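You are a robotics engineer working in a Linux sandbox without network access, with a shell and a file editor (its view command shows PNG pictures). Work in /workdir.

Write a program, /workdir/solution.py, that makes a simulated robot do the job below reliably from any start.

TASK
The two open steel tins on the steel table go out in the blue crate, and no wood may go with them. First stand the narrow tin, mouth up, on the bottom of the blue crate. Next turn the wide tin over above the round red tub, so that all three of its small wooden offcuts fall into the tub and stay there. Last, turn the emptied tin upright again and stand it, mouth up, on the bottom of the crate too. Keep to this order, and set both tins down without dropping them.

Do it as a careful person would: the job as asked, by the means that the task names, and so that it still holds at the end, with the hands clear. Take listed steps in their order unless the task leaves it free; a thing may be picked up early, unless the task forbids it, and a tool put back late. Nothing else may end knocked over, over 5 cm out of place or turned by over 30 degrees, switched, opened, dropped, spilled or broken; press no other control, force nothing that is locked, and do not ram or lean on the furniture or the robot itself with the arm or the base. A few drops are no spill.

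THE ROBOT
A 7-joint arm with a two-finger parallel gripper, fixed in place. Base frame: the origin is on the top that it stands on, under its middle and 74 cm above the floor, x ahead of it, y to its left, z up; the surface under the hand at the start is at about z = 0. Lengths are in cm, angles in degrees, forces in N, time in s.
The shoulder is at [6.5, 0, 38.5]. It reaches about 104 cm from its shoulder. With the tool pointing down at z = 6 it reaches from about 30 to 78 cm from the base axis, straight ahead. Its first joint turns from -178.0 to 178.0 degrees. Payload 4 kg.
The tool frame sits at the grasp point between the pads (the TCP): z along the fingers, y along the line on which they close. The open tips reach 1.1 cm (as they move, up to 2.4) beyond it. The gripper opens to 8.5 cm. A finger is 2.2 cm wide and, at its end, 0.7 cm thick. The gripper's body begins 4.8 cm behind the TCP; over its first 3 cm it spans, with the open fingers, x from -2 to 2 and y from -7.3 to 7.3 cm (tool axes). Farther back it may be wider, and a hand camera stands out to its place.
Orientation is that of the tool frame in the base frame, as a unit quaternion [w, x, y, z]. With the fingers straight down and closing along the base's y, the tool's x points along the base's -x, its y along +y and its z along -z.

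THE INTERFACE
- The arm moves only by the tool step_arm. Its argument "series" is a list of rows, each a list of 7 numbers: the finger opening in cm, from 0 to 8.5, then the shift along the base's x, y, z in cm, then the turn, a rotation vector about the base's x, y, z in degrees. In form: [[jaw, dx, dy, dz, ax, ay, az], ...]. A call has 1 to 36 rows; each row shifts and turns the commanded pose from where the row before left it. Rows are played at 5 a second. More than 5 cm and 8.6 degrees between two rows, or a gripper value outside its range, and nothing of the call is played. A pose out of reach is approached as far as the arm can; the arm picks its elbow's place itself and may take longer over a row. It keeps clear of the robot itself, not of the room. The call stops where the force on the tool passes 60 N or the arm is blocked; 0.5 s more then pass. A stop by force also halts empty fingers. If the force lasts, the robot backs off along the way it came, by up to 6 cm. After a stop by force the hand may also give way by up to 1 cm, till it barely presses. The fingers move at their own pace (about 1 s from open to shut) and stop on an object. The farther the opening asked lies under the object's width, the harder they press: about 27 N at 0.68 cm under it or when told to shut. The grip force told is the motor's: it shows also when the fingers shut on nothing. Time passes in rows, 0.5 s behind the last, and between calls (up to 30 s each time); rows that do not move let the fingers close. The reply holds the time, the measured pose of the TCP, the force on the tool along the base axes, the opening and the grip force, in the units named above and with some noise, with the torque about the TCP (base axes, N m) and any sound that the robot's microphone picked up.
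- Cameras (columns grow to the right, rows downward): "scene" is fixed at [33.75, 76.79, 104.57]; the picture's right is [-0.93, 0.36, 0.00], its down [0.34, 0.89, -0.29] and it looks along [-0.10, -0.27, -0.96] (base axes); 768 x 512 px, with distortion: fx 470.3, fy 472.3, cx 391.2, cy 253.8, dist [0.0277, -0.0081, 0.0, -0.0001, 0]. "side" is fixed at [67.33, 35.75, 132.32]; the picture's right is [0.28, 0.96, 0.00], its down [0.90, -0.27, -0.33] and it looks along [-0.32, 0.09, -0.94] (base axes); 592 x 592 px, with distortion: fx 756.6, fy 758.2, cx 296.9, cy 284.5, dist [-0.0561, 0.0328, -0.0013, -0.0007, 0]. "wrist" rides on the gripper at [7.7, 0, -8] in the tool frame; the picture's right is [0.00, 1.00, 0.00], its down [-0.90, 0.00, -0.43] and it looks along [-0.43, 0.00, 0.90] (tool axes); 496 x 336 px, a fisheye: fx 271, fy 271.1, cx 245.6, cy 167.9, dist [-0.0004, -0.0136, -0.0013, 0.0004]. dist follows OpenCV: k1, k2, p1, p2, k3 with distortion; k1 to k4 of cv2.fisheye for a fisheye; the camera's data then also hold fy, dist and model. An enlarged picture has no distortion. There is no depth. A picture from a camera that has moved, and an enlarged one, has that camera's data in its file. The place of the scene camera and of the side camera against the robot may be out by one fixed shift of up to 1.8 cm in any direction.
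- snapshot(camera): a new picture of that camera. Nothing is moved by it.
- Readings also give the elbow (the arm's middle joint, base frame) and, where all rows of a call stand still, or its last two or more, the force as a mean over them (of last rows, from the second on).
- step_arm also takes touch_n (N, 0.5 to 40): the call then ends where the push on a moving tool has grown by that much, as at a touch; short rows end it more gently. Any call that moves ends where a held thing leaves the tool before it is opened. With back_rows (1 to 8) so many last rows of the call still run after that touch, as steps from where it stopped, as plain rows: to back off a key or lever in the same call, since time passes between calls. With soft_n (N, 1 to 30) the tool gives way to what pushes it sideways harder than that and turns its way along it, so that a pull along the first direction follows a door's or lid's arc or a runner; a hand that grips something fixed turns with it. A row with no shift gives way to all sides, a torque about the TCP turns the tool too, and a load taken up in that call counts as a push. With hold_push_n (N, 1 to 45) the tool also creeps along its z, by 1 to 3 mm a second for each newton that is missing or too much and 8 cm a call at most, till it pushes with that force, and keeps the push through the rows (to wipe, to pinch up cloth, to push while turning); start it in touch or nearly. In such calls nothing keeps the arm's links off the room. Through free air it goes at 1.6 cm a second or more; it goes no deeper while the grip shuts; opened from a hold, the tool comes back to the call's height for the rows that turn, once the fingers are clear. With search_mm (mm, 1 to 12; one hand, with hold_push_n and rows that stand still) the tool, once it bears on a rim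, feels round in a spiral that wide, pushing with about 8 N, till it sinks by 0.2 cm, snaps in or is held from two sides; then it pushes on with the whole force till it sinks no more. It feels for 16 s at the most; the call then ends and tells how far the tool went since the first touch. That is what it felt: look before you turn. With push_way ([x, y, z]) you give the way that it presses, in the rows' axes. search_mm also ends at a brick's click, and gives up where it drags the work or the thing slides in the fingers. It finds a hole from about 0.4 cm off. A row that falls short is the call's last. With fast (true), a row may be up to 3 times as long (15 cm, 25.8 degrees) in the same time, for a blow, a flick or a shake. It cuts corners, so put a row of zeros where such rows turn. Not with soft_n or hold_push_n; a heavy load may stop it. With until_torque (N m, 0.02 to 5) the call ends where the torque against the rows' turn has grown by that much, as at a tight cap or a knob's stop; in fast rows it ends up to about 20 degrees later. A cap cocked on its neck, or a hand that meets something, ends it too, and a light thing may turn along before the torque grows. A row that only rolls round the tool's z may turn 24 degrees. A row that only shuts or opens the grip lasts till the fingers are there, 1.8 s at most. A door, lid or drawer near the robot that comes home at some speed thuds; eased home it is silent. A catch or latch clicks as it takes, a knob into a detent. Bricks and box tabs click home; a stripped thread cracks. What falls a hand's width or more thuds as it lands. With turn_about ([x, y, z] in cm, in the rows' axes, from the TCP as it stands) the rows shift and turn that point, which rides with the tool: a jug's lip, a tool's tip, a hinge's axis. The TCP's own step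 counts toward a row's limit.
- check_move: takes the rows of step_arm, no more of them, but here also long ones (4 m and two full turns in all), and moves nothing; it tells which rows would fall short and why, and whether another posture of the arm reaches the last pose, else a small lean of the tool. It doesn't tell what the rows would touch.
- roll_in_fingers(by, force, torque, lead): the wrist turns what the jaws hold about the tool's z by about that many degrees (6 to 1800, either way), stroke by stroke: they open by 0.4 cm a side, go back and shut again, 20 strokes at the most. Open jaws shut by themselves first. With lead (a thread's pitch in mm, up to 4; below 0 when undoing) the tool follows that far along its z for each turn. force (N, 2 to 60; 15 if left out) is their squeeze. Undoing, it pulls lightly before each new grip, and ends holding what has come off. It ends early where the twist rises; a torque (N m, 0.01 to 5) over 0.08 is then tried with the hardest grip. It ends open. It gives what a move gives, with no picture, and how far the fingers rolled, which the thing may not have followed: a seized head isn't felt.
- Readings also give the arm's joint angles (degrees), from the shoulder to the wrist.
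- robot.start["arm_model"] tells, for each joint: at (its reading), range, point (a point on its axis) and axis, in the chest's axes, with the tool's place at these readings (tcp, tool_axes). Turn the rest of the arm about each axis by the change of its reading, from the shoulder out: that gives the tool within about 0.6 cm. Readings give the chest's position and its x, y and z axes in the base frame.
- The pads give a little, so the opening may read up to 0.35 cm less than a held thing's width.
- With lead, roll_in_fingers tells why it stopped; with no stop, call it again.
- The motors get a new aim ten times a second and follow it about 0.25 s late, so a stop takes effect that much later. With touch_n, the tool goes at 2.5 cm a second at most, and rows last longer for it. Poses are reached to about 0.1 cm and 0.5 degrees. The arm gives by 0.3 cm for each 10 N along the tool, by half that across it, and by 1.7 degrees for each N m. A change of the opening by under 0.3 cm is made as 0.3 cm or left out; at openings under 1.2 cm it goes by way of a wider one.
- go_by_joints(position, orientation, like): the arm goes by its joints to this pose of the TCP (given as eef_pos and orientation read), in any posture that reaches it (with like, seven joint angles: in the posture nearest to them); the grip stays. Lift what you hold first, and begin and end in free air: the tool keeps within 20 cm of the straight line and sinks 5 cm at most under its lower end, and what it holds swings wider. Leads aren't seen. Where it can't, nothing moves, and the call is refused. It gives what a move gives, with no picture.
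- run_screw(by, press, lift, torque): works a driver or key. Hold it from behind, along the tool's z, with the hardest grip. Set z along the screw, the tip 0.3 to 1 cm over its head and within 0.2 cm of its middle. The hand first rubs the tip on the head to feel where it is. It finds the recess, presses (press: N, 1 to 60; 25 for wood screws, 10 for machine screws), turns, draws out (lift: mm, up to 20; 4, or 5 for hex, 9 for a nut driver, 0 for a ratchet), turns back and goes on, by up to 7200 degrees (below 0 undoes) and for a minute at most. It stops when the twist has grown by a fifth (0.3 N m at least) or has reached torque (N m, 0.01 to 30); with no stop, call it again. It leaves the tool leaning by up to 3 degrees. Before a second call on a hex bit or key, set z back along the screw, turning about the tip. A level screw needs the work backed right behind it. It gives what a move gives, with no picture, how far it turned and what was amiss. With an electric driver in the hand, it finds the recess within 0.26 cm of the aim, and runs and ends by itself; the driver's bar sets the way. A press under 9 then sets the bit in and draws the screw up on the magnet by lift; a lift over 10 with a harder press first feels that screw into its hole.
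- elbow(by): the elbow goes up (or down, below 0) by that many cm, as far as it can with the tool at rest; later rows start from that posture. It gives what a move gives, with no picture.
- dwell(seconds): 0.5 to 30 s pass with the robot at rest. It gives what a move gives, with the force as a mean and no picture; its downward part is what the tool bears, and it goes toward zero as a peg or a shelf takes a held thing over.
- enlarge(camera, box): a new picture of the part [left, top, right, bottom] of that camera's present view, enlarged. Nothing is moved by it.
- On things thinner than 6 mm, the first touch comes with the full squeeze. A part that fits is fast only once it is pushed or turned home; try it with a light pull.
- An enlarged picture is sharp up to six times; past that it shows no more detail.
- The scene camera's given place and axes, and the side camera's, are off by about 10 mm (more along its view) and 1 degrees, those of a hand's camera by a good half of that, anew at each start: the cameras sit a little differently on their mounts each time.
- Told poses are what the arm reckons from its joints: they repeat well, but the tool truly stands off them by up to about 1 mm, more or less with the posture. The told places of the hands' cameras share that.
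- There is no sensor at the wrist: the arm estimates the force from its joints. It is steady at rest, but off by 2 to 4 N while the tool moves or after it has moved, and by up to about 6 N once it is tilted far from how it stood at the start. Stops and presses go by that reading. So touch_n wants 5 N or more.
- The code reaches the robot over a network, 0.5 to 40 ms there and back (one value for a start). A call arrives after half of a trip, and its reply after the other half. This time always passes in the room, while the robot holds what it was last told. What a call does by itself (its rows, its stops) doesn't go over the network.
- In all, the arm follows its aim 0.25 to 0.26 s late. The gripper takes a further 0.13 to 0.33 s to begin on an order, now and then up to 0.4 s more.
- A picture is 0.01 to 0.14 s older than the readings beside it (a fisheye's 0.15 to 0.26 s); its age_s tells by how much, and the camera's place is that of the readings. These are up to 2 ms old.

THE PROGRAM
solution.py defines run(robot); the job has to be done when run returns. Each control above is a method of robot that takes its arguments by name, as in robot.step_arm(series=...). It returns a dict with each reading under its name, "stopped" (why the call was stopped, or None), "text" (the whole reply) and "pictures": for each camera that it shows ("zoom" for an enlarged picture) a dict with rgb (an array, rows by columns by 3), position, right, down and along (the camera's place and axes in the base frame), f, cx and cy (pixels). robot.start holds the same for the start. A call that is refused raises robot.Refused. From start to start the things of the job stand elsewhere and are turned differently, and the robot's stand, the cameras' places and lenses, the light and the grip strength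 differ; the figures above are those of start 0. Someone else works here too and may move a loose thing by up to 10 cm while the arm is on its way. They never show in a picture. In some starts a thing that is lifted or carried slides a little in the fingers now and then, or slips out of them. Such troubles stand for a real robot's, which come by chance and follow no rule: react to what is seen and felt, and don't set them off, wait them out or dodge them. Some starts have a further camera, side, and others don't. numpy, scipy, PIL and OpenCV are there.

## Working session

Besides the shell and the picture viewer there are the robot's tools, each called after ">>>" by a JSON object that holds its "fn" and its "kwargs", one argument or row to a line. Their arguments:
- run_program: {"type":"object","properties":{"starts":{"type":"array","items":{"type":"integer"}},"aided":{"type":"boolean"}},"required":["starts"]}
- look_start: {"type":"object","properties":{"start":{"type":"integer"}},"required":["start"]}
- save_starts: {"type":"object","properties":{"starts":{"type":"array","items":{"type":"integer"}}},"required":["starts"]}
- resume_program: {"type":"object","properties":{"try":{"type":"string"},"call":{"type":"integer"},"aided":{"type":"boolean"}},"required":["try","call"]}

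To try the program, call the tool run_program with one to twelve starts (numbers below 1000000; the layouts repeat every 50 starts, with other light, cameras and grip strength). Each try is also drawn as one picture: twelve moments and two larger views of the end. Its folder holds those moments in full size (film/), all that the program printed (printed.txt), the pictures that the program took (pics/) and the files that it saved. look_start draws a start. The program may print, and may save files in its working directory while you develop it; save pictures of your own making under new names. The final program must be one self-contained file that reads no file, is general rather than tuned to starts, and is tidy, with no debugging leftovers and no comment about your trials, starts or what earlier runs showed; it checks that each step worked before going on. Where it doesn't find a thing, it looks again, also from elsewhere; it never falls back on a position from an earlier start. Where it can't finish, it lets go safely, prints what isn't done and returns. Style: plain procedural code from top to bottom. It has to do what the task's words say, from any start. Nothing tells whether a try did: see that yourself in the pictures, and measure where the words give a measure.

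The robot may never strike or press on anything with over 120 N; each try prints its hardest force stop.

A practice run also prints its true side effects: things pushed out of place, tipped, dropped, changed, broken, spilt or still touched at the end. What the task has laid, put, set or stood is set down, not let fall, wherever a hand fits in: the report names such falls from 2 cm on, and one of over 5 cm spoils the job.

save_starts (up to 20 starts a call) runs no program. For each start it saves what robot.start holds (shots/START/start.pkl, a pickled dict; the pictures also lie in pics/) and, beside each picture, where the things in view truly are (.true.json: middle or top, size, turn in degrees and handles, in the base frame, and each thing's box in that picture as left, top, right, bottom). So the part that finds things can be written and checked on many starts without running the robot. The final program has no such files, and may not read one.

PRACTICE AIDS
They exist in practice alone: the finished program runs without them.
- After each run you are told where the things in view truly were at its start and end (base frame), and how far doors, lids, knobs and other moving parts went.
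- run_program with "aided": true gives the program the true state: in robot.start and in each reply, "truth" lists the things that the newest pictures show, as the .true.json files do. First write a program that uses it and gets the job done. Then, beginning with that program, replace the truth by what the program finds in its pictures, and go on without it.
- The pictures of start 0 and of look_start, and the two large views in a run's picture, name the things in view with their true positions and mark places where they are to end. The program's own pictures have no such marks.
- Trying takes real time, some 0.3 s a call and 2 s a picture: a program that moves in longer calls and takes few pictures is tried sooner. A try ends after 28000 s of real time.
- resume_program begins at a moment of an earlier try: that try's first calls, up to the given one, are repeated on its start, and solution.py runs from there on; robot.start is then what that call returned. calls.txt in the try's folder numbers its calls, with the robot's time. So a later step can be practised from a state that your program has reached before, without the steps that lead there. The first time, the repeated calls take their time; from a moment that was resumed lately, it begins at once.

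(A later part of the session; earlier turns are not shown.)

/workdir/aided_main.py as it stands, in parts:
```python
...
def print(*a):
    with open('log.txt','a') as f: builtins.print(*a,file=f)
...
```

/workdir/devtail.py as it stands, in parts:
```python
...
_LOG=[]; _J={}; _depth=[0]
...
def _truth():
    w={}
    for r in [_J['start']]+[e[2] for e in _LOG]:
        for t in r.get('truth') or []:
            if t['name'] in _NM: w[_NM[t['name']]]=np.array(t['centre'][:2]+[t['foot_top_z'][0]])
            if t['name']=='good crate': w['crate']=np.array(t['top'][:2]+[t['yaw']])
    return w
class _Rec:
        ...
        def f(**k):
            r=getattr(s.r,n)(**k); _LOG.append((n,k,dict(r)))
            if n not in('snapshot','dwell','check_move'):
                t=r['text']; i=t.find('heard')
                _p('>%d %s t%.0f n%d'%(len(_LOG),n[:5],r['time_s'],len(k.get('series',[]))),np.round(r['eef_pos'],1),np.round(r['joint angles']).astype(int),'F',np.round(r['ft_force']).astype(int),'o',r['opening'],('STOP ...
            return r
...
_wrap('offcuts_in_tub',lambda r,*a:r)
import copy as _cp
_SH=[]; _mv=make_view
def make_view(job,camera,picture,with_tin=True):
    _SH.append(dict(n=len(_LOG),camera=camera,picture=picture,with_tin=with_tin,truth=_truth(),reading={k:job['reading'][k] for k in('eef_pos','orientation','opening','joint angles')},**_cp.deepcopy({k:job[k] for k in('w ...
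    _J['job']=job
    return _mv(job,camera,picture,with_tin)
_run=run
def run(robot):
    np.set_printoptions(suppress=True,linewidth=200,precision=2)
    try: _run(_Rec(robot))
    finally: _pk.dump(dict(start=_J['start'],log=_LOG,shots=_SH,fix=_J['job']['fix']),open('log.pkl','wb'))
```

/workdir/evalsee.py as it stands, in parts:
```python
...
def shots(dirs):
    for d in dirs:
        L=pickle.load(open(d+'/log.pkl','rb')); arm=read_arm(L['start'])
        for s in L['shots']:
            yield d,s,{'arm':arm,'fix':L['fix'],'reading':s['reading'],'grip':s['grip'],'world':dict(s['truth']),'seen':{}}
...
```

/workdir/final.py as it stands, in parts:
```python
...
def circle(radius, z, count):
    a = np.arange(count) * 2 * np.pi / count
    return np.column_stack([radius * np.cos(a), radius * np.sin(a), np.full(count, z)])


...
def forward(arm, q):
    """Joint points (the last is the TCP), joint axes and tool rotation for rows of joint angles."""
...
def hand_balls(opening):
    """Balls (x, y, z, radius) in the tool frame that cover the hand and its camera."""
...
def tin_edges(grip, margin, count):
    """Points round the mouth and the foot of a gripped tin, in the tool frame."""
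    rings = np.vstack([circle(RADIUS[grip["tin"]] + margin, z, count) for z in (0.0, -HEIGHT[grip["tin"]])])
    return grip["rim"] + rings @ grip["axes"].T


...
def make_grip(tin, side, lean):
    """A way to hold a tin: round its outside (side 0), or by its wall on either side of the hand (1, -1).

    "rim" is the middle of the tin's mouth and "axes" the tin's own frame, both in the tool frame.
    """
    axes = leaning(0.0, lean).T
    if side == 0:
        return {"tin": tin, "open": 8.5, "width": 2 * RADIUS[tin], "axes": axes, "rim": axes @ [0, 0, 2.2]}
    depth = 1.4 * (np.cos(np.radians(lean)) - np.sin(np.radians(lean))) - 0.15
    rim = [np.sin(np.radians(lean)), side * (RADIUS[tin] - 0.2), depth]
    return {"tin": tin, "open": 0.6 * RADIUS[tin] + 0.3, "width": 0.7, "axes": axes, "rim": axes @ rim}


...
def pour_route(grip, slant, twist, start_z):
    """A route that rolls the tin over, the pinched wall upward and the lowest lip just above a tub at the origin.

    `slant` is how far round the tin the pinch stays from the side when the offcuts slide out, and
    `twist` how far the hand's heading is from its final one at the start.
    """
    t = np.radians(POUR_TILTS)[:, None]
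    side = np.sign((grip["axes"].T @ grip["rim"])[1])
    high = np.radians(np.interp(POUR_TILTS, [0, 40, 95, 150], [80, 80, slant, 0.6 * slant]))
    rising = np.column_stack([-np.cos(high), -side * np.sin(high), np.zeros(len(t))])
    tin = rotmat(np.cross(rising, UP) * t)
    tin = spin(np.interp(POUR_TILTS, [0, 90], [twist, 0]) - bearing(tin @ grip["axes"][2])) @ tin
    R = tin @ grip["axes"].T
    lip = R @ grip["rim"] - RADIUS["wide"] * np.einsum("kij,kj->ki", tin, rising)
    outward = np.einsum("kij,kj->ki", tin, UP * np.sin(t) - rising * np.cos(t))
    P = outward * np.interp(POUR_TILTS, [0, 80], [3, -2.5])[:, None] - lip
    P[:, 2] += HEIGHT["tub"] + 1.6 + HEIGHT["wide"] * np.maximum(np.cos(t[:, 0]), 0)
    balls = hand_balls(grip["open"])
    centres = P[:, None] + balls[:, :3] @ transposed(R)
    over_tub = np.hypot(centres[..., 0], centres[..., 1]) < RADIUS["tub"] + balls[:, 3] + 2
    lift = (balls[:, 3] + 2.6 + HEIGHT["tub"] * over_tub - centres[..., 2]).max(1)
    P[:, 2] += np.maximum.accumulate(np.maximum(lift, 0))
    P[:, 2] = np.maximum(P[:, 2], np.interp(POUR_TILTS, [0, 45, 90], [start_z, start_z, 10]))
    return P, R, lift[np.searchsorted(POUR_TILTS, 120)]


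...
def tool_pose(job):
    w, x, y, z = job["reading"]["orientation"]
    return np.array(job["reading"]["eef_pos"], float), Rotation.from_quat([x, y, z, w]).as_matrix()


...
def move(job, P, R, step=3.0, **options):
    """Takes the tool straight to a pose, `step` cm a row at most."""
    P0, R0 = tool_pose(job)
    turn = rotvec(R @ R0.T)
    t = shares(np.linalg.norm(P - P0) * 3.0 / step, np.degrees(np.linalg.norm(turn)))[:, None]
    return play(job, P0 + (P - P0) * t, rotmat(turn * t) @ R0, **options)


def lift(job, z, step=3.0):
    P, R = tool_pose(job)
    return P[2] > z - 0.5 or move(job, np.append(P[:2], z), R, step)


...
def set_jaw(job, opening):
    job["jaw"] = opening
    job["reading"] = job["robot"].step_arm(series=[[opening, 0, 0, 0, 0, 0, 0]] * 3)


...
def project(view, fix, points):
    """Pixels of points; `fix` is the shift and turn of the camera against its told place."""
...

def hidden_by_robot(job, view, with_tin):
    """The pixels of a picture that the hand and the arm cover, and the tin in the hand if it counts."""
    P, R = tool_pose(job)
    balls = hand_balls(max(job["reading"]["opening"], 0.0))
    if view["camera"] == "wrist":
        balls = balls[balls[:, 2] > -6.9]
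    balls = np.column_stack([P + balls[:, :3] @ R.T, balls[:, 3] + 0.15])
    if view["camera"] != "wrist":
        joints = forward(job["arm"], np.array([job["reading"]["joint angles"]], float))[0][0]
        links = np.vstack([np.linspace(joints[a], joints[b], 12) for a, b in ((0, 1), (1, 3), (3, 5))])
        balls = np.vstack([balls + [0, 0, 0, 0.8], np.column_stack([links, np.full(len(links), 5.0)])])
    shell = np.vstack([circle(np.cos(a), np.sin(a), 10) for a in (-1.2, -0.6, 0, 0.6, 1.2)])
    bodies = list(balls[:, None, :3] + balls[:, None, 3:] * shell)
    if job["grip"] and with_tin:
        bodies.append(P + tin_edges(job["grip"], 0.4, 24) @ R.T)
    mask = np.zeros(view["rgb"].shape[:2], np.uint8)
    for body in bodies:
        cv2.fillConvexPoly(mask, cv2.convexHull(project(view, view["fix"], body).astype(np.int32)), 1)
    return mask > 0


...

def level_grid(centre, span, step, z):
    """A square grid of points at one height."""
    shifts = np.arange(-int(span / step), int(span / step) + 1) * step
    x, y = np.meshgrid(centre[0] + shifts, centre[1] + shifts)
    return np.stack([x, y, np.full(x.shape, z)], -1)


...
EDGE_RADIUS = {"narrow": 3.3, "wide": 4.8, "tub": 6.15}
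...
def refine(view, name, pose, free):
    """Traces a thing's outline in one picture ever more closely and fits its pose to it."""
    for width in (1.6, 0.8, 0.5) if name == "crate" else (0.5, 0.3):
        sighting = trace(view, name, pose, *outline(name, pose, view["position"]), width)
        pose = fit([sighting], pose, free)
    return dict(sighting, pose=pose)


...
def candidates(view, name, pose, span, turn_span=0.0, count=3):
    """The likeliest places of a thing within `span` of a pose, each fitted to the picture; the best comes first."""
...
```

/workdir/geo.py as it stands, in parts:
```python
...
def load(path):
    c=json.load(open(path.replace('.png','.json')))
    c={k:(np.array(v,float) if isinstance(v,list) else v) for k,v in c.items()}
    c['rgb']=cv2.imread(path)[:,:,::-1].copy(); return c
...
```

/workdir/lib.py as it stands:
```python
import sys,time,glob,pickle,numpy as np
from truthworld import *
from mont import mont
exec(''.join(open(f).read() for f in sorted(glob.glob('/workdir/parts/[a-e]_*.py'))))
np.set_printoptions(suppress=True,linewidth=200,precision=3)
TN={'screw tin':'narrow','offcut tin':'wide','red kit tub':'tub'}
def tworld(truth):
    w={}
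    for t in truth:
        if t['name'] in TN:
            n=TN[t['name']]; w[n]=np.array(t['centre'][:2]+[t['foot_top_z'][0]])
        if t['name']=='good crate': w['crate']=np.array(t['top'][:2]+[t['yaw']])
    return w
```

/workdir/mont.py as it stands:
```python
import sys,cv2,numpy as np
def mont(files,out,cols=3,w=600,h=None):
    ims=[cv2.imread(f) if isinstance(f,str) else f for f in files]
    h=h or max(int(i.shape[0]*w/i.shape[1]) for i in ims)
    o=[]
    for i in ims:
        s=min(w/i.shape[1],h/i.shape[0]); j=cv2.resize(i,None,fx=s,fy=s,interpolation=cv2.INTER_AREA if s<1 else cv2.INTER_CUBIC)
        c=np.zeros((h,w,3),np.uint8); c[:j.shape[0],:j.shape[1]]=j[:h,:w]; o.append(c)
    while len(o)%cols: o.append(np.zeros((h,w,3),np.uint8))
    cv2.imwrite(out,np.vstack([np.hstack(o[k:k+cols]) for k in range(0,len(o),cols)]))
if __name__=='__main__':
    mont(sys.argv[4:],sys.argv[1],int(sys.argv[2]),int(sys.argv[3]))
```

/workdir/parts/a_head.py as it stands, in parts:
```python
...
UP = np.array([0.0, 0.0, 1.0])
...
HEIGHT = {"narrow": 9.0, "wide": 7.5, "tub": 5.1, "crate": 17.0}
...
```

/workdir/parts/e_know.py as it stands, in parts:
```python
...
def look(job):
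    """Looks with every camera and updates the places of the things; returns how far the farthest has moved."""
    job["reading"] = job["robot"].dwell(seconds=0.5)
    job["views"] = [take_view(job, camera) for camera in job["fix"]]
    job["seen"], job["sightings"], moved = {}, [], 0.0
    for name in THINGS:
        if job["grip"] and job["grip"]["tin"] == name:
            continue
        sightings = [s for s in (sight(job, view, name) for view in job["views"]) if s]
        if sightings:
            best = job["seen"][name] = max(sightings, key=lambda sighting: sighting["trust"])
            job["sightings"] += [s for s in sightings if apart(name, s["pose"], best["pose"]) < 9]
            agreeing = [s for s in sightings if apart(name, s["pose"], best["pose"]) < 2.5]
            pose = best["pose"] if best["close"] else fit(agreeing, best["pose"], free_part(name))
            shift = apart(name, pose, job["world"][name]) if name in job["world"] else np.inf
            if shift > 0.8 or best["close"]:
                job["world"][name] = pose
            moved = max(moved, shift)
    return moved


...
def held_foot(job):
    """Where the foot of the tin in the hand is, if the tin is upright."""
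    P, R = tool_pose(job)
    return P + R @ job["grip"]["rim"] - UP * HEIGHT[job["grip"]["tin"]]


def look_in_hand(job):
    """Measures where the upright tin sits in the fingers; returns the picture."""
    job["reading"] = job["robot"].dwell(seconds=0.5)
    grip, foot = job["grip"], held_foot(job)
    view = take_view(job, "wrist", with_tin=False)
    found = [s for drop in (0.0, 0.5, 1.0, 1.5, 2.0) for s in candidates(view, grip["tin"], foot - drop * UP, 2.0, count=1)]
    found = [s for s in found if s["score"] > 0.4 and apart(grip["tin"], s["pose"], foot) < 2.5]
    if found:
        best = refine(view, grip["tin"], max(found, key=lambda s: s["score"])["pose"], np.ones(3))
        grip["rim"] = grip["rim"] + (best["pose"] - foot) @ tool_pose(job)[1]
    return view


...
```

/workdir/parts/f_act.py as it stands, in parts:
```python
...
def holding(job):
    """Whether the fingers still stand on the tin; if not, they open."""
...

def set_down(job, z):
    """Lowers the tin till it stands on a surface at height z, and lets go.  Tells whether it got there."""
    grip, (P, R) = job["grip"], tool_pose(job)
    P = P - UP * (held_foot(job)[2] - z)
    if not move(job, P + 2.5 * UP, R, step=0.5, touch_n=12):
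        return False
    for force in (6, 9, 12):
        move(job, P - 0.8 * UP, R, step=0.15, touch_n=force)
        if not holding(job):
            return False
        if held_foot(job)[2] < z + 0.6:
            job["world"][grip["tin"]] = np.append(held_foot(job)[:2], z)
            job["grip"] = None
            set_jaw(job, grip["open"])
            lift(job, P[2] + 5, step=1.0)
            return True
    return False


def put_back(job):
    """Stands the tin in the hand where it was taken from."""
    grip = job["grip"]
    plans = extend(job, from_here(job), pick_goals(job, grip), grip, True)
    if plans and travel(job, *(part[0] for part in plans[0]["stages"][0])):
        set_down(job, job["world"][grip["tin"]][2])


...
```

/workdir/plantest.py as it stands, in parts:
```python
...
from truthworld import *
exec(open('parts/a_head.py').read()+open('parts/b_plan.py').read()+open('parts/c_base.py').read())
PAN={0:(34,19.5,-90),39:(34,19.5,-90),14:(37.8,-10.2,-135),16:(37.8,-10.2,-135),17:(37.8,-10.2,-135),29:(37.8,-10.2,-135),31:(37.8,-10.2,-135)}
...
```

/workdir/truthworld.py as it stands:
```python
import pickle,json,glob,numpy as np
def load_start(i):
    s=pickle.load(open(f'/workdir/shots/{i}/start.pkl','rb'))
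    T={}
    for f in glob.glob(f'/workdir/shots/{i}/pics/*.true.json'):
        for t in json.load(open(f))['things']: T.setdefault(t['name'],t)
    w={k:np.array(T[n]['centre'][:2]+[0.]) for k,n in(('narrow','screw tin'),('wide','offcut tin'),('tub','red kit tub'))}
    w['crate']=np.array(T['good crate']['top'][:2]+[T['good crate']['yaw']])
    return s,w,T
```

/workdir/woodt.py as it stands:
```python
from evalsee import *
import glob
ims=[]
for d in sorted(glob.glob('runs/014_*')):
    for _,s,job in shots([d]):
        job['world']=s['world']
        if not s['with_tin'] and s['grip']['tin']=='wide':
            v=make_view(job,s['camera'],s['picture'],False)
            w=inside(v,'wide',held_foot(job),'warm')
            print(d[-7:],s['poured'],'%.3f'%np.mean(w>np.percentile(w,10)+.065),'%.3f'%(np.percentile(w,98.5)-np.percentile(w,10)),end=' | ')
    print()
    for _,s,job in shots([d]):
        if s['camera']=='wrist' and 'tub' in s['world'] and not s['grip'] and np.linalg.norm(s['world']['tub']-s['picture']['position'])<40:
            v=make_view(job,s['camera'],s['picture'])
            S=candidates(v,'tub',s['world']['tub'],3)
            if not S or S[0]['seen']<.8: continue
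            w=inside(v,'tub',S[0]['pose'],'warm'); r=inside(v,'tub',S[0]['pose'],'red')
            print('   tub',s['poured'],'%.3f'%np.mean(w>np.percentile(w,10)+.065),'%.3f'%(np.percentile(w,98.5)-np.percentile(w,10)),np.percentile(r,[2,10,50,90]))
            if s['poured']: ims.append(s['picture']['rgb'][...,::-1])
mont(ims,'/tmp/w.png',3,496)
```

```bash
cd /workdir && for s in 128 322 45623 730; do echo == $s; grep -A22 -m1 'pick narrow' runs/015_start$s/log.txt | grep -v ' look ' | cut -c1-140 | tail -14; done; echo; grep -A6 set_down runs/015_start730/log.txt | tail -7 | cut -c1-140
```

```text
== 128
  >47 step_ t55 n15 [69.  47.1  6.7] [37 68  0 68  1 10 -2] F [1 1 2] o 8.51  
  >48 step_ t57 n3 [69.  47.1  6.8] [37 68  0 68  1 10 -2] F [0 0 2] o 6.89  
  >49 step_ t58 n5 [69.1 47.1 10.8] [37 64  0 68  1 13 -2] F [ 1  0 -2] o 6.89  
  look_in_hand 0.1s [ 0.41 -0.22  1.12] wood False
 place
  >52 step_ t64 n18 [43.9 50.  30.1] [ 14  45 -45  83   2  40  55] F [ 0  1 -2] o 6.89  
  >53 step_ t68 n18 [12.8 35.9 30. ] [ 26  54 -69  90  18  82 108] F [ 1  0 -2] o 6.89  
  look_in_hand 0.1s [ 0.67 -0.32  0.87] wood False
  set_down
   >60 step_ t75 n19 [12.8 35.9 20.6] [ 28  61 -64  95  24  72 108] F [-1 -1  0] o 6.89  
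   >61 step_ t79 n18 [12.8 35.9 11.9] [ 30  69 -58  97  30  63 109] F [ 1 -1 -1] o 6.89  
   >62 step_ t84 n23 [12.8 36.   8.5] [ 31  73 -55  96  32  61 110] F [ 1  0 -1] o 6.89  
   >63 step_ t86 n3 [12.8 36.   8.5] [ 31  73 -55  96  32  61 110] F [1 0 0] o 8.47  
   >64 step_ t87 n6 [12.9 36.  14.4] [ 30  67 -59  96  28  66 109] F [ 2 -1 -1] o 8.47  
== 322
  >46 step_ t51 n16 [85.2 51.6  6.7] [ 26  92 -10  20 -27  22  47] F [0 3 0] o 8.51  
  >47 step_ t53 n3 [85.2 51.6  6.7] [ 26  92 -11  20 -27  22  47] F [0 3 0] o 6.77  
  >48 step_ t54 n5 [85.2 51.6 10.8] [ 26  86 -10  25 -26  22  46] F [-2  3 -3] o 6.77  
  look_in_hand 0.1s [ 0.99 -0.23  0.51] wood False
 place
  >51 step_ t60 n21 [48.1 42.6 30.1] [  1  57 -44  72 -19  62 100] F [-2  2 -2] o 6.77  
  look_in_hand 0.1s [0.99 0.05 0.61] wood False
  set_down
   >58 step_ t67 n18 [48.1 42.6 21. ] [  1  66 -42  74 -17  55 106] F [-3  2  1] o 6.77  
   >59 step_ t71 n18 [48.2 42.7 12. ] [  2  74 -40  73 -16  50 112] F [-2  2  0] o 6.77  
   >60 step_ t76 n22 [48.2 42.6  8.7] [  3  78 -40  72 -15  49 114] F [-3  0 -1] o 6.77  
   >61 step_ t78 n3 [48.2 42.6  8.7] [  2  78 -40  72 -15  48 114] F [-3  0  0] o 8.51  
   >62 step_ t80 n6 [48.2 42.6 14.7] [  2  72 -42  74 -16  51 111] F [-2  2  0] o 8.51  
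  >63 step_ t82 n6 [48.1 42.6 30. ] [  1  57 -43  72 -20  62 101] F [-2  0 -1] o 8.51  
== 45623
  >47 step_ t53 n16 [83.5 39.8  6.7] [ 32  80  13  37 -16  29   3] F [1 0 1] o 8.51  
  >48 step_ t55 n3 [83.5 39.8  6.7] [ 32  80  13  38 -16  29   3] F [0 1 1] o 6.8  
  >49 step_ t56 n5 [83.5 39.8 10.9] [ 32  76  13  39 -16  32   3] F [-1  1  1] o 6.8  
  look_in_hand 0.1s [ 0.61 -0.35  0.44] wood False
 place
  >52 step_ t64 n31 [33.  44.6 30.1] [ 27  52 -36  63  -4  86 114] F [ 0 -1 -1] o 6.8  
  look_in_hand 0.1s [ 0.54 -0.11  0.71] wood False
  set_down
   >59 step_ t71 n19 [33.  44.6 20.7] [ 27  59 -35  69  -2  75 118] F [ 0 -1 -1] o 6.8  
   >60 step_ t75 n18 [33.  44.5 12. ] [ 28  66 -32  70   0  67 121] F [-1 -1 -1] o 6.8  
   >61 step_ t80 n22 [33.  44.6  8.6] [ 28  70 -32  70   0  64 122] F [-1 -1  0] o 6.8  
   >62 step_ t82 n3 [33.  44.5  8.6] [ 28  69 -31  70   1  64 122] F [-1 -1  0] o 8.51  
   >63 step_ t84 n6 [33.  44.5 14.6] [ 27  64 -33  70   0  69 120] F [-2 -1  0] o 8.51  
  >64 step_ t85 n6 [33.1 44.5 30.1] [ 27  52 -35  64  -4  85 114] F [-3 -1 -1] o 8.51  
== 730
  >48 step_ t55 n16 [88.7 27.2  6.7] [15 80 -7 37  3 29  8] F [1 1 2] o 8.5  
  >49 step_ t57 n3 [88.7 27.2  6.7] [15 80 -7 37  3 29  8] F [0 2 2] o 6.75  
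  >50 step_ t59 n5 [88.7 27.2 10.8] [15 76 -7 38  3 32  8] F [1 0 0] o 6.75  
  look_in_hand 0.1s [ 0.13 -0.21  2.21] wood False
 place
  >53 step_ t65 n23 [53.7 47.4 30. ] [ 26  37 -22  88   4  23  16] F [ 1  3 -1] o 6.75  
  look_in_hand 0.1s [ 0.16 -0.21  2.23] wood False
  set_down
   >60 step_ t72 n20 [53.7 47.4 20.2] [ 28  46 -19  93   6  10  17] F [-1  3 -2] o 6.75  
   >61 step_ t77 n20 [53.7 47.4 10.5] [ 29  56 -17  94   7  -2  18] F [ 0  4 -2] o 6.75  
   >62 step_ t82 n23 [53.8 47.3  7.9] [ 30  59 -16  94   8  -4  18] F [0 3 1] o 6.75 STOP stopped in row 22: the force on the tool changed b
   >63 step_ t84 n3 [53.8 47.3  7.9] [ 30  59 -16  94   8  -4  18] F [0 2 1] o 8.5  
   >64 step_ t85 n6 [53.8 47.4 13. ] [ 29  54 -17  94   7   1  17] F [ 0  4 -2] o 8.5  
  >65 step_ t87 n6 [53.7 47.3 30. ] [ 26  37 -22  88   5  23  16] F [1 3 1] o 8.5  

  set_down
   >115 step_ t150 n19 [38.5 45.  20.5] [ 11  45 -42 115  12  -1  35] F [0 4 0] o 0.66  
   >116 step_ t154 n18 [38.5 45.1 11.6] [ 16  57 -35 116  12 -13  41] F [-1  4  2] o 0.66  
   >117 step_ t158 n22 [38.6 45.1  8.7] [ 17  61 -33 115  13 -16  42] F [0 2 6] o 0.7  
   >118 step_ t161 n3 [38.6 45.1  8.7] [ 16  61 -33 115  13 -16  42] F [-1  3  1] o 3.31  
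   >119 step_ t163 n6 [38.5 45.1 13.8] [ 15  54 -36 116  12 -11  40] F [ 0  4 -2] o 3.31  
  >120 step_ t165 n6 [38.5 45.1 30. ] [  5  36 -51 110   8  13  34] F [-1  5 -4] o 3.31  
```

```bash
cd /workdir && cat > handm.py <<'E'
from evalsee import *
import glob,copy
ims=[]
for d in sys.argv[2:]:
    k=0
    for _,s,job in shots([d]):
        if not s['with_tin'] and s['grip']['tin']==sys.argv[1] and k<1:
            k+=1
            v=make_view(job,s['camera'],s['picture'],False)
            im=cv2.resize(s['picture']['rgb'][...,::-1],None,fx=2,fy=2,interpolation=cv2.INTER_CUBIC)
            n=sys.argv[1]; foot=held_foot(job)
            for p in project(v,v['fix'],foot+circle(EDGE_RADIUS[n],HEIGHT[n],48)): cv2.circle(im,tuple((p*2+.5).astype(int)),1,(0,0,255),-1)
            found=[s_ for drop in (0.0,.5,1.,1.5,2.) for s_ in candidates(v,n,foot-drop*UP,2.0,count=1)]
            print(d,[(round(float(f['score']),2),np.round(f['pose']-foot,1).tolist()) for f in found])
            best=refine(v,n,max(found,key=lambda s:s['score'])['pose'],np.ones(3))
            for p in best['pixels']: cv2.circle(im,tuple((p*2+.5).astype(int)),1,(0,255,0),-1)
            ims.append(im[200:,200:800])
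mont(ims,'/tmp/w.png',3,600)
E
OMP_NUM_THREADS=1 python3 handm.py narrow runs/015_start{128,322,45623,730,827,117}
```

```text
runs/015_start128 [(0.47, [0.1, 0.0, 0.0]), (0.46, [0.2, 0.0, -0.5]), (0.47, [0.4, 0.2, -1.0]), (0.5, [0.7, -0.0, -1.5]), (0.46, [0.7, 0.2, -2.0])]
runs/015_start322 [(0.59, [0.1, -0.1, 0.0]), (0.54, [0.3, 0.1, -0.5]), (0.6, [0.5, 0.4, -1.0]), (0.59, [0.8, 0.6, -1.5]), (0.5, [0.8, 0.8, -2.0])]
runs/015_start45623 [(0.48, [0.3, -0.2, 0.0]), (0.48, [0.4, -0.2, -0.5]), (0.49, [0.5, -0.1, -1.0]), (0.5, [0.6, -0.1, -1.5]), (0.52, [0.7, -0.0, -2.0])]
runs/015_start730 [(0.57, [0.2, -0.1, 0.0]), (0.5, [0.3, -0.2, -0.5]), (0.52, [0.5, -0.0, -1.0]), (0.5, [0.6, 0.0, -1.5]), (0.46, [0.7, -0.1, -2.0])]
runs/015_start827 [(0.84, [0.0, -0.2, 0.0]), (0.53, [0.2, -0.1, -0.5]), (0.5, [0.4, -0.1, -1.0]), (0.52, [0.5, -0.0, -1.5]), (0.54, [-1.2, -0.1, -2.0])]
runs/015_start117 [(0.5, [-0.0, -0.0, 0.0]), (0.45, [-0.4, -0.1, -0.5]), (0.41, [-0.0, -0.1, -1.0]), (0.43, [-0.1, -0.1, -1.5]), (0.41, [0.1, 0.0, -2.0])]
```

View /tmp/w.png

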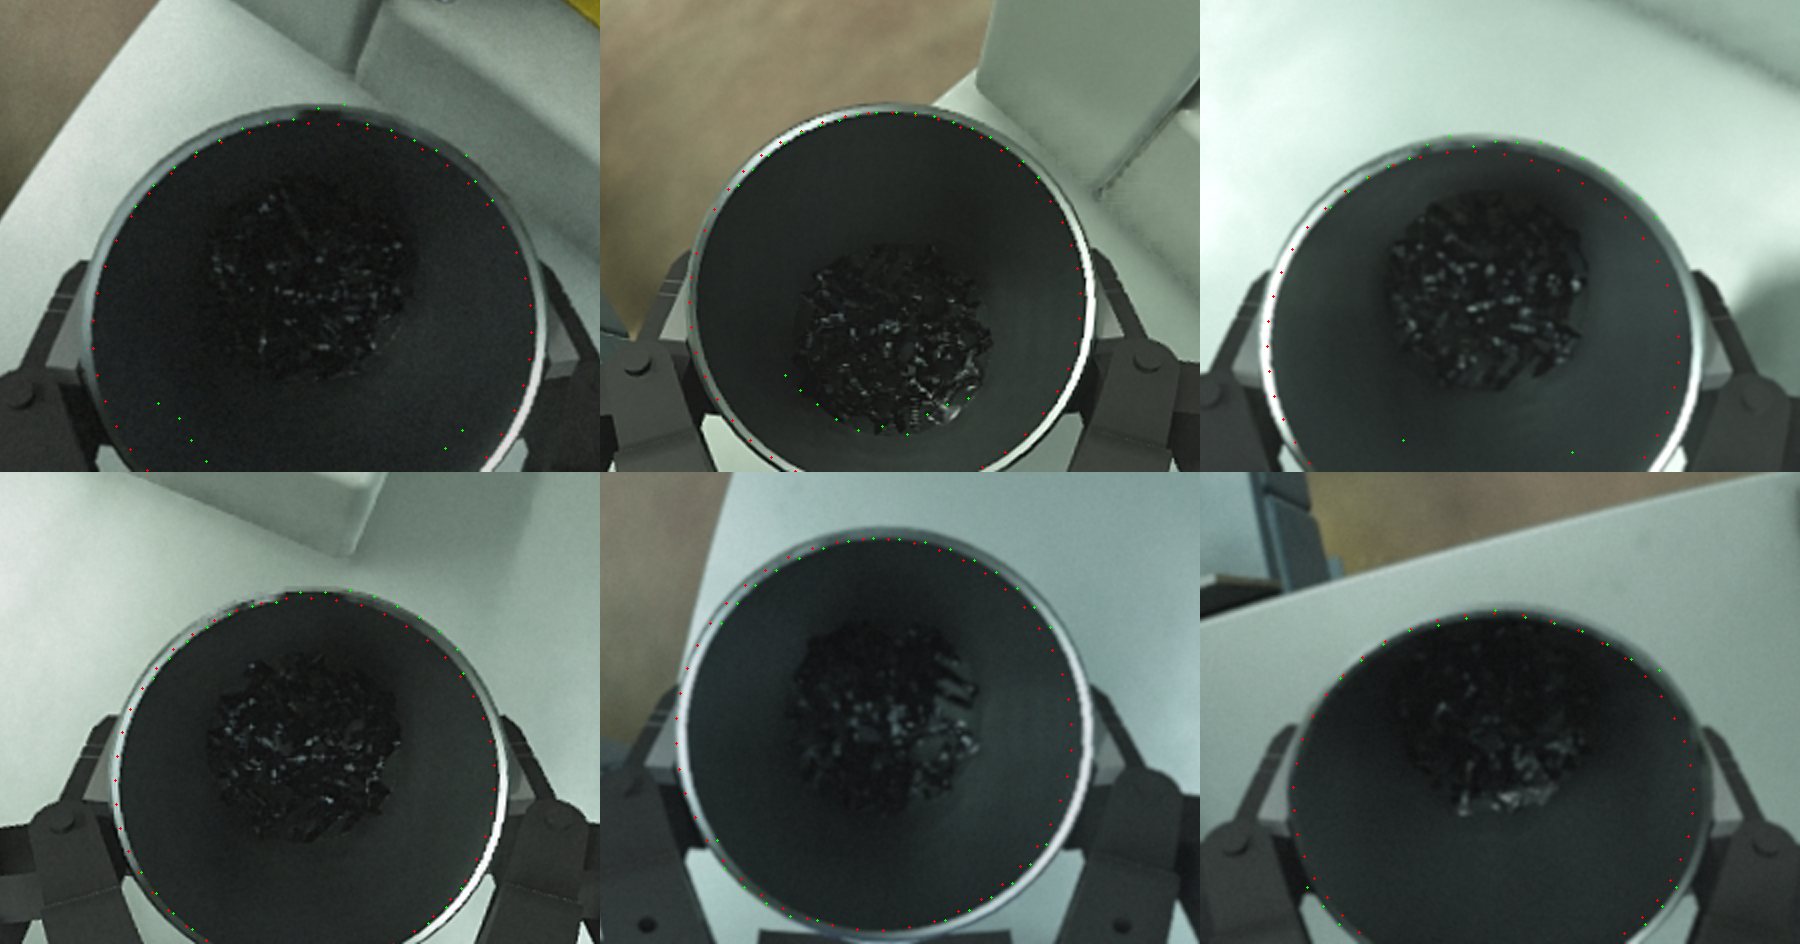

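```bash
cd /workdir && cat > handt.py <<'E'
from evalsee import *
import lib,glob,copy
hb=lib.hidden_by_robot
import pickle,os
if not os.path.exists('inhand.pkl') or len(sys.argv)>1:
    A=[]
    for d in sorted(glob.glob('runs/01[4-9]_*')+glob.glob('runs/0[2-9]?_*')):
        first={}
        for _,s,job in shots([d]):
            if not s['with_tin']:
                first.setdefault(s['grip']['tin'],s['grip']); job['grip']=copy.deepcopy(first[s['grip']['tin']])
                A.append((d,s,job))
    pickle.dump(A,open('inhand.pkl','wb'))
A=pickle.load(open('inhand.pkl','rb'))
for d,s,job in A:
    n=job['grip']['tin']
    if job['grip']['width']<1: continue
    lib.hidden_by_robot=lambda j,v,w: np.zeros(v['rgb'].shape[:2],bool)
    v=make_view(job,s['camera'],s['picture'],False); foot=held_foot(job)
    found=[s_ for drop in (0.0,.5,1.,1.5,2.) for s_ in candidates(v,n,foot-drop*UP,2.0,count=1)]
    best=refine(v,n,max(found,key=lambda s:s['score'])['pose'],np.ones(3))
    print(d[9:],[round(float(f['score']),2) for f in found],np.round(best['pose']-foot,1),len(best['points']))
E
OMP_NUM_THREADS=1 python3 handt.py
```

```text
start67 [0.75, 0.51, 0.37, 0.31, 0.28] [ 0.  -0.   0.1] 31
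start67 [0.68, 0.53, 0.4, 0.34, 0.31] [ 0.1 -0.   0.1] 32
start69 [0.69, 0.52, 0.41, 0.35, 0.31] [-0.1 -0.   0.2] 31
start69 [0.69, 0.52, 0.41, 0.36, 0.3] [-0.1 -0.1  0.2] 30
start71 [0.72, 0.48, 0.37, 0.35, 0.34] [-0.1  0.   0.4] 38
start71 [0.71, 0.48, 0.38, 0.34, 0.36] [-0.   0.2  0.3] 38
start71 [0.71, 0.5, 0.39, 0.34, 0.32] [-0.1  0.2  0.2] 38
start117 [0.65, 0.49, 0.41, 0.33, 0.31] [-0.   0.   0.3] 35
start117 [0.66, 0.51, 0.42, 0.38, 0.27] [ 0.2 -0.1  0.2] 35
start128 [0.69, 0.56, 0.44, 0.47, 0.42] [0.1 0.  0.1] 34
start128 [0.75, 0.55, 0.44, 0.45, 0.4] [-0.4 -0.   0.1] 34
start20319 [0.62, 0.45, 0.35, 0.3, 0.27] [0.1 0.1 0.4] 30
start20319 [0.59, 0.45, 0.37, 0.32, 0.28] [0.1 0.1 0.4] 31
start322 [0.71, 0.57, 0.45, 0.4, 0.36] [ 0.1 -0.1 -0. ] 39
start322 [0.67, 0.58, 0.42, 0.47, 0.46] [0.  0.1 0. ] 39
start45623 [0.78, 0.59, 0.48, 0.49, 0.5] [ 0.1 -0.1  0.2] 33
start45623 [0.78, 0.6, 0.5, 0.52, 0.5] [0.1 0.2 0.1] 32
start5029 [0.58, 0.46, 0.32, 0.28, 0.27] [-0.4 -0.1 -0.1] 41
start5029 [0.69, 0.52, 0.37, 0.32, 0.32] [ 0.2 -0.3  0. ] 43
start524 [0.64, 0.39, 0.29, 0.27, 0.28] [0.  0.  0.2] 36
start524 [0.62, 0.39, 0.31, 0.29, 0.24] [ 0.1 -0.   0.4] 33
start725 [0.71, 0.51, 0.4, 0.38, 0.37] [ 0.1 -0.  -0. ] 39
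start725 [0.71, 0.47, 0.37, 0.38, 0.34] [-0.2  0.3  0.2] 35
start730 [0.69, 0.58, 0.41, 0.38, 0.36] [ 0.  -0.1  0. ] 38
start730 [0.65, 0.5, 0.37, 0.37, 0.35] [ 0.1 -0.   0. ] 38
start827 [0.77, 0.57, 0.42, 0.37, 0.37] [ 0.  -0.2 -0. ] 45
start827 [0.72, 0.48, 0.37, 0.38, 0.36] [-0. -0. -0.] 43
start99926 [0.65, 0.43, 0.39, 0.41, 0.45] [0.  0.1 0.2] 37
start99926 [0.62, 0.45, 0.39, 0.34, 0.33] [-0.2  0.2  0.5] 35
```

```bash
cd /workdir && python3 - <<'E'
p='parts/d_see.py'; s=open(p).read()
a=s.index('def hidden_by_robot'); b=s.index('def level_grid')
s=s[:a]+'''def robot_bodies(job, camera):
    """The parts of the hand and the arm that a camera can see, each as a cloud of points."""
    P, R = tool_pose(job)
    balls = hand_balls(max(job["reading"]["opening"], 0.0))
    if camera == "wrist":
        balls = balls[balls[:, 2] > -6.9]
    balls = np.column_stack([P + balls[:, :3] @ R.T, balls[:, 3] + 0.15])
    if camera != "wrist":
        joints = forward(job["arm"], np.array([job["reading"]["joint angles"]], float))[0][0]
        links = np.vstack([np.linspace(joints[a], joints[b], 12) for a, b in ((0, 1), (1, 3), (3, 5))])
        balls = np.vstack([balls + [0, 0, 0, 0.8], np.column_stack([links, np.full(len(links), 5.0)])])
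    shell = np.vstack([circle(np.cos(a), np.sin(a), 10) for a in (-1.2, -0.6, 0, 0.6, 1.2)])
    return list(balls[:, None, :3] + balls[:, None, 3:] * shell)


def take_view(job, camera, bodies):
    """A new picture with the colour measures that tell the things apart; NaN where `bodies` are in the way."""
    view = dict(job["robot"].snapshot(camera=camera)["pictures"][camera], camera=camera, fix=job["fix"][camera])
    view["axes"] = np.column_stack([view[key] for key in ("right", "down", "along")])
    rgb = cv2.GaussianBlur(view["rgb"].astype(np.float32), (0, 0), 0.7)
    for body in bodies:
        cv2.fillConvexPoly(rgb, cv2.convexHull(project(view, view["fix"], body).astype(np.int32)), (np.nan,) * 3)
    r, g, b = np.moveaxis(rgb, -1, 0)
    total = r + g + b + 30
    view["red"], view["green"] = (r - np.maximum(g, b)) / total, (g - np.maximum(r, b)) / total
    view["blue"], view["warm"] = (b - np.maximum(r, 0.9 * g)) / total, (np.minimum(r, 1.15 * g) - b) / total
    view["mouth"] = -np.log(total) - 12 * np.maximum(view["blue"], 0)     # darker than the table, not blue
    return view


'''+s[b:]
open(p,'w').write(s)
p='parts/e_know.py'; s=open(p).read()
s=s.replace('''    job["views"] = [take_view(job, camera) for camera in job["fix"]]
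''','''    P, R = tool_pose(job)
    held = [P + tin_edges(job["grip"], 0.4, 24) @ R.T] if job["grip"] else []
    job["views"] = [take_view(job, camera, robot_bodies(job, camera) + held) for camera in job["fix"]]
''')
s=s.replace('''    view = take_view(job, "wrist", with_tin=False)
''','''    view = take_view(job, "wrist", robot_bodies(job, "wrist") if grip["side"] else [])
''')
open(p,'w').write(s)
p='parts/b_plan.py'; s=open(p).read()
s=s.replace('{"tin": tin, "open": 8.5,','{"tin": tin, "side": 0, "open": 8.5,').replace('{"tin": tin, "open": 0.6 *','{"tin": tin, "side": side, "open": 0.6 *')
s=s.replace('''    side = np.sign((grip["axes"].T @ grip["rim"])[1])
''','').replace("-side * np.sin(high)",'-grip["side"] * np.sin(high)')
open(p,'w').write(s)
p='parts/f_act.py'; s=open(p).read()
a=s.index('def set_down'); b=s.index('def put_back')
s=s[:a]+'''def set_down(job, z):
    """Lowers the tin till it is felt to stand on a surface at height z, and lets go.

    A touch that comes too high is tried again harder; if it stays too high, the tin is kept in the hand.
    """
    grip, (P, R) = job["grip"], tool_pose(job)
    P = P - UP * (held_foot(job)[2] - z)
    move(job, P + 2.5 * UP, R, step=0.5, touch_n=12)
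    for force, leeway in ((6, 0.7), (9, 1.0), (12, 1.8)):
        if not holding(job) or held_foot(job)[2] > z + 3.5:
            return
        move(job, P - 2.0 * UP, R, step=0.15, touch_n=force)
        if holding(job) and held_foot(job)[2] < z + leeway:
            job["world"][grip["tin"]] = np.append(held_foot(job)[:2], z)
            job["grip"] = None
            set_jaw(job, grip["open"])
            lift(job, P[2] + 5, step=1.0)
            return


'''+s[b:]
open(p,'w').write(s)

p='devtail.py'; s=open(p).read()
a=s.index('import copy as _cp'); b=s.index('_run=run')
s=s[:a]+'''import copy as _cp
_SH=[]; _tv=take_view
def take_view(job,camera,bodies):
    v=_tv(job,camera,bodies)
    import sys as _s
    _SH.append(dict(n=len(_LOG),camera=camera,picture=_LOG[-1][2]['pictures'][camera],with_tin=_s._getframe(1).f_code.co_name!='look_in_hand',truth=_truth(),reading={k:job['reading'][k] for k in('eef_pos','orientation','opening','joint angles')},**_cp.deepcopy({k:job[k] for k in('world','grip','poured')})))
    _J['job']=job
    return v
#FAULTS
'''+s[b:]
open(p,'w').write(s)
E
cat >> lib.py <<'E'
class _Snap:
    def __init__(s,p): s.p=p
    def snapshot(s,camera): return {'pictures':{camera:s.p}}
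def make_view(job,camera,picture,with_tin=True):
    P,R=tool_pose(job); g=job['grip']
    b=robot_bodies(job,camera)
    if g and with_tin: b=b+[P+tin_edges(g,0.4,24)@R.T]
    if g and not with_tin and g['width']>1: b=[]
    return take_view(dict(job,robot=_Snap(picture)),camera,b)
E
cat > build.sh <<'E'
#!/bin/sh
# usage: build.sh [final | faultfile ...]
cd /workdir; cat parts/[a-z]_*.py > final.py
if [ "$1" = final ]; then cp final.py solution.py; else cat final.py devtail.py "$@" > solution.py; fi
python3 -m py_compile solution.py && wc -l solution.py
E
cat > f_noside.py <<'E'
_run2=run
def run(robot):
    robot.start['pictures'].pop('side',None); _run2(robot)
E
./build.sh f_noside.py; OMP_NUM_THREADS=1 python3 woodt.py | cut -c1-150 | head -3
```

```text
1175 solution.py
start10 False 0.597 0.126 | start10 False 0.559 0.133 | start10 False 0.000 0.029 | start10 True 0.000 0.026 | 
   tub False 0.000 0.015 [0.259 0.267 0.305 0.367]
   tub True 0.003 0.050 [-0.016 -0.004  0.269  0.338]
```

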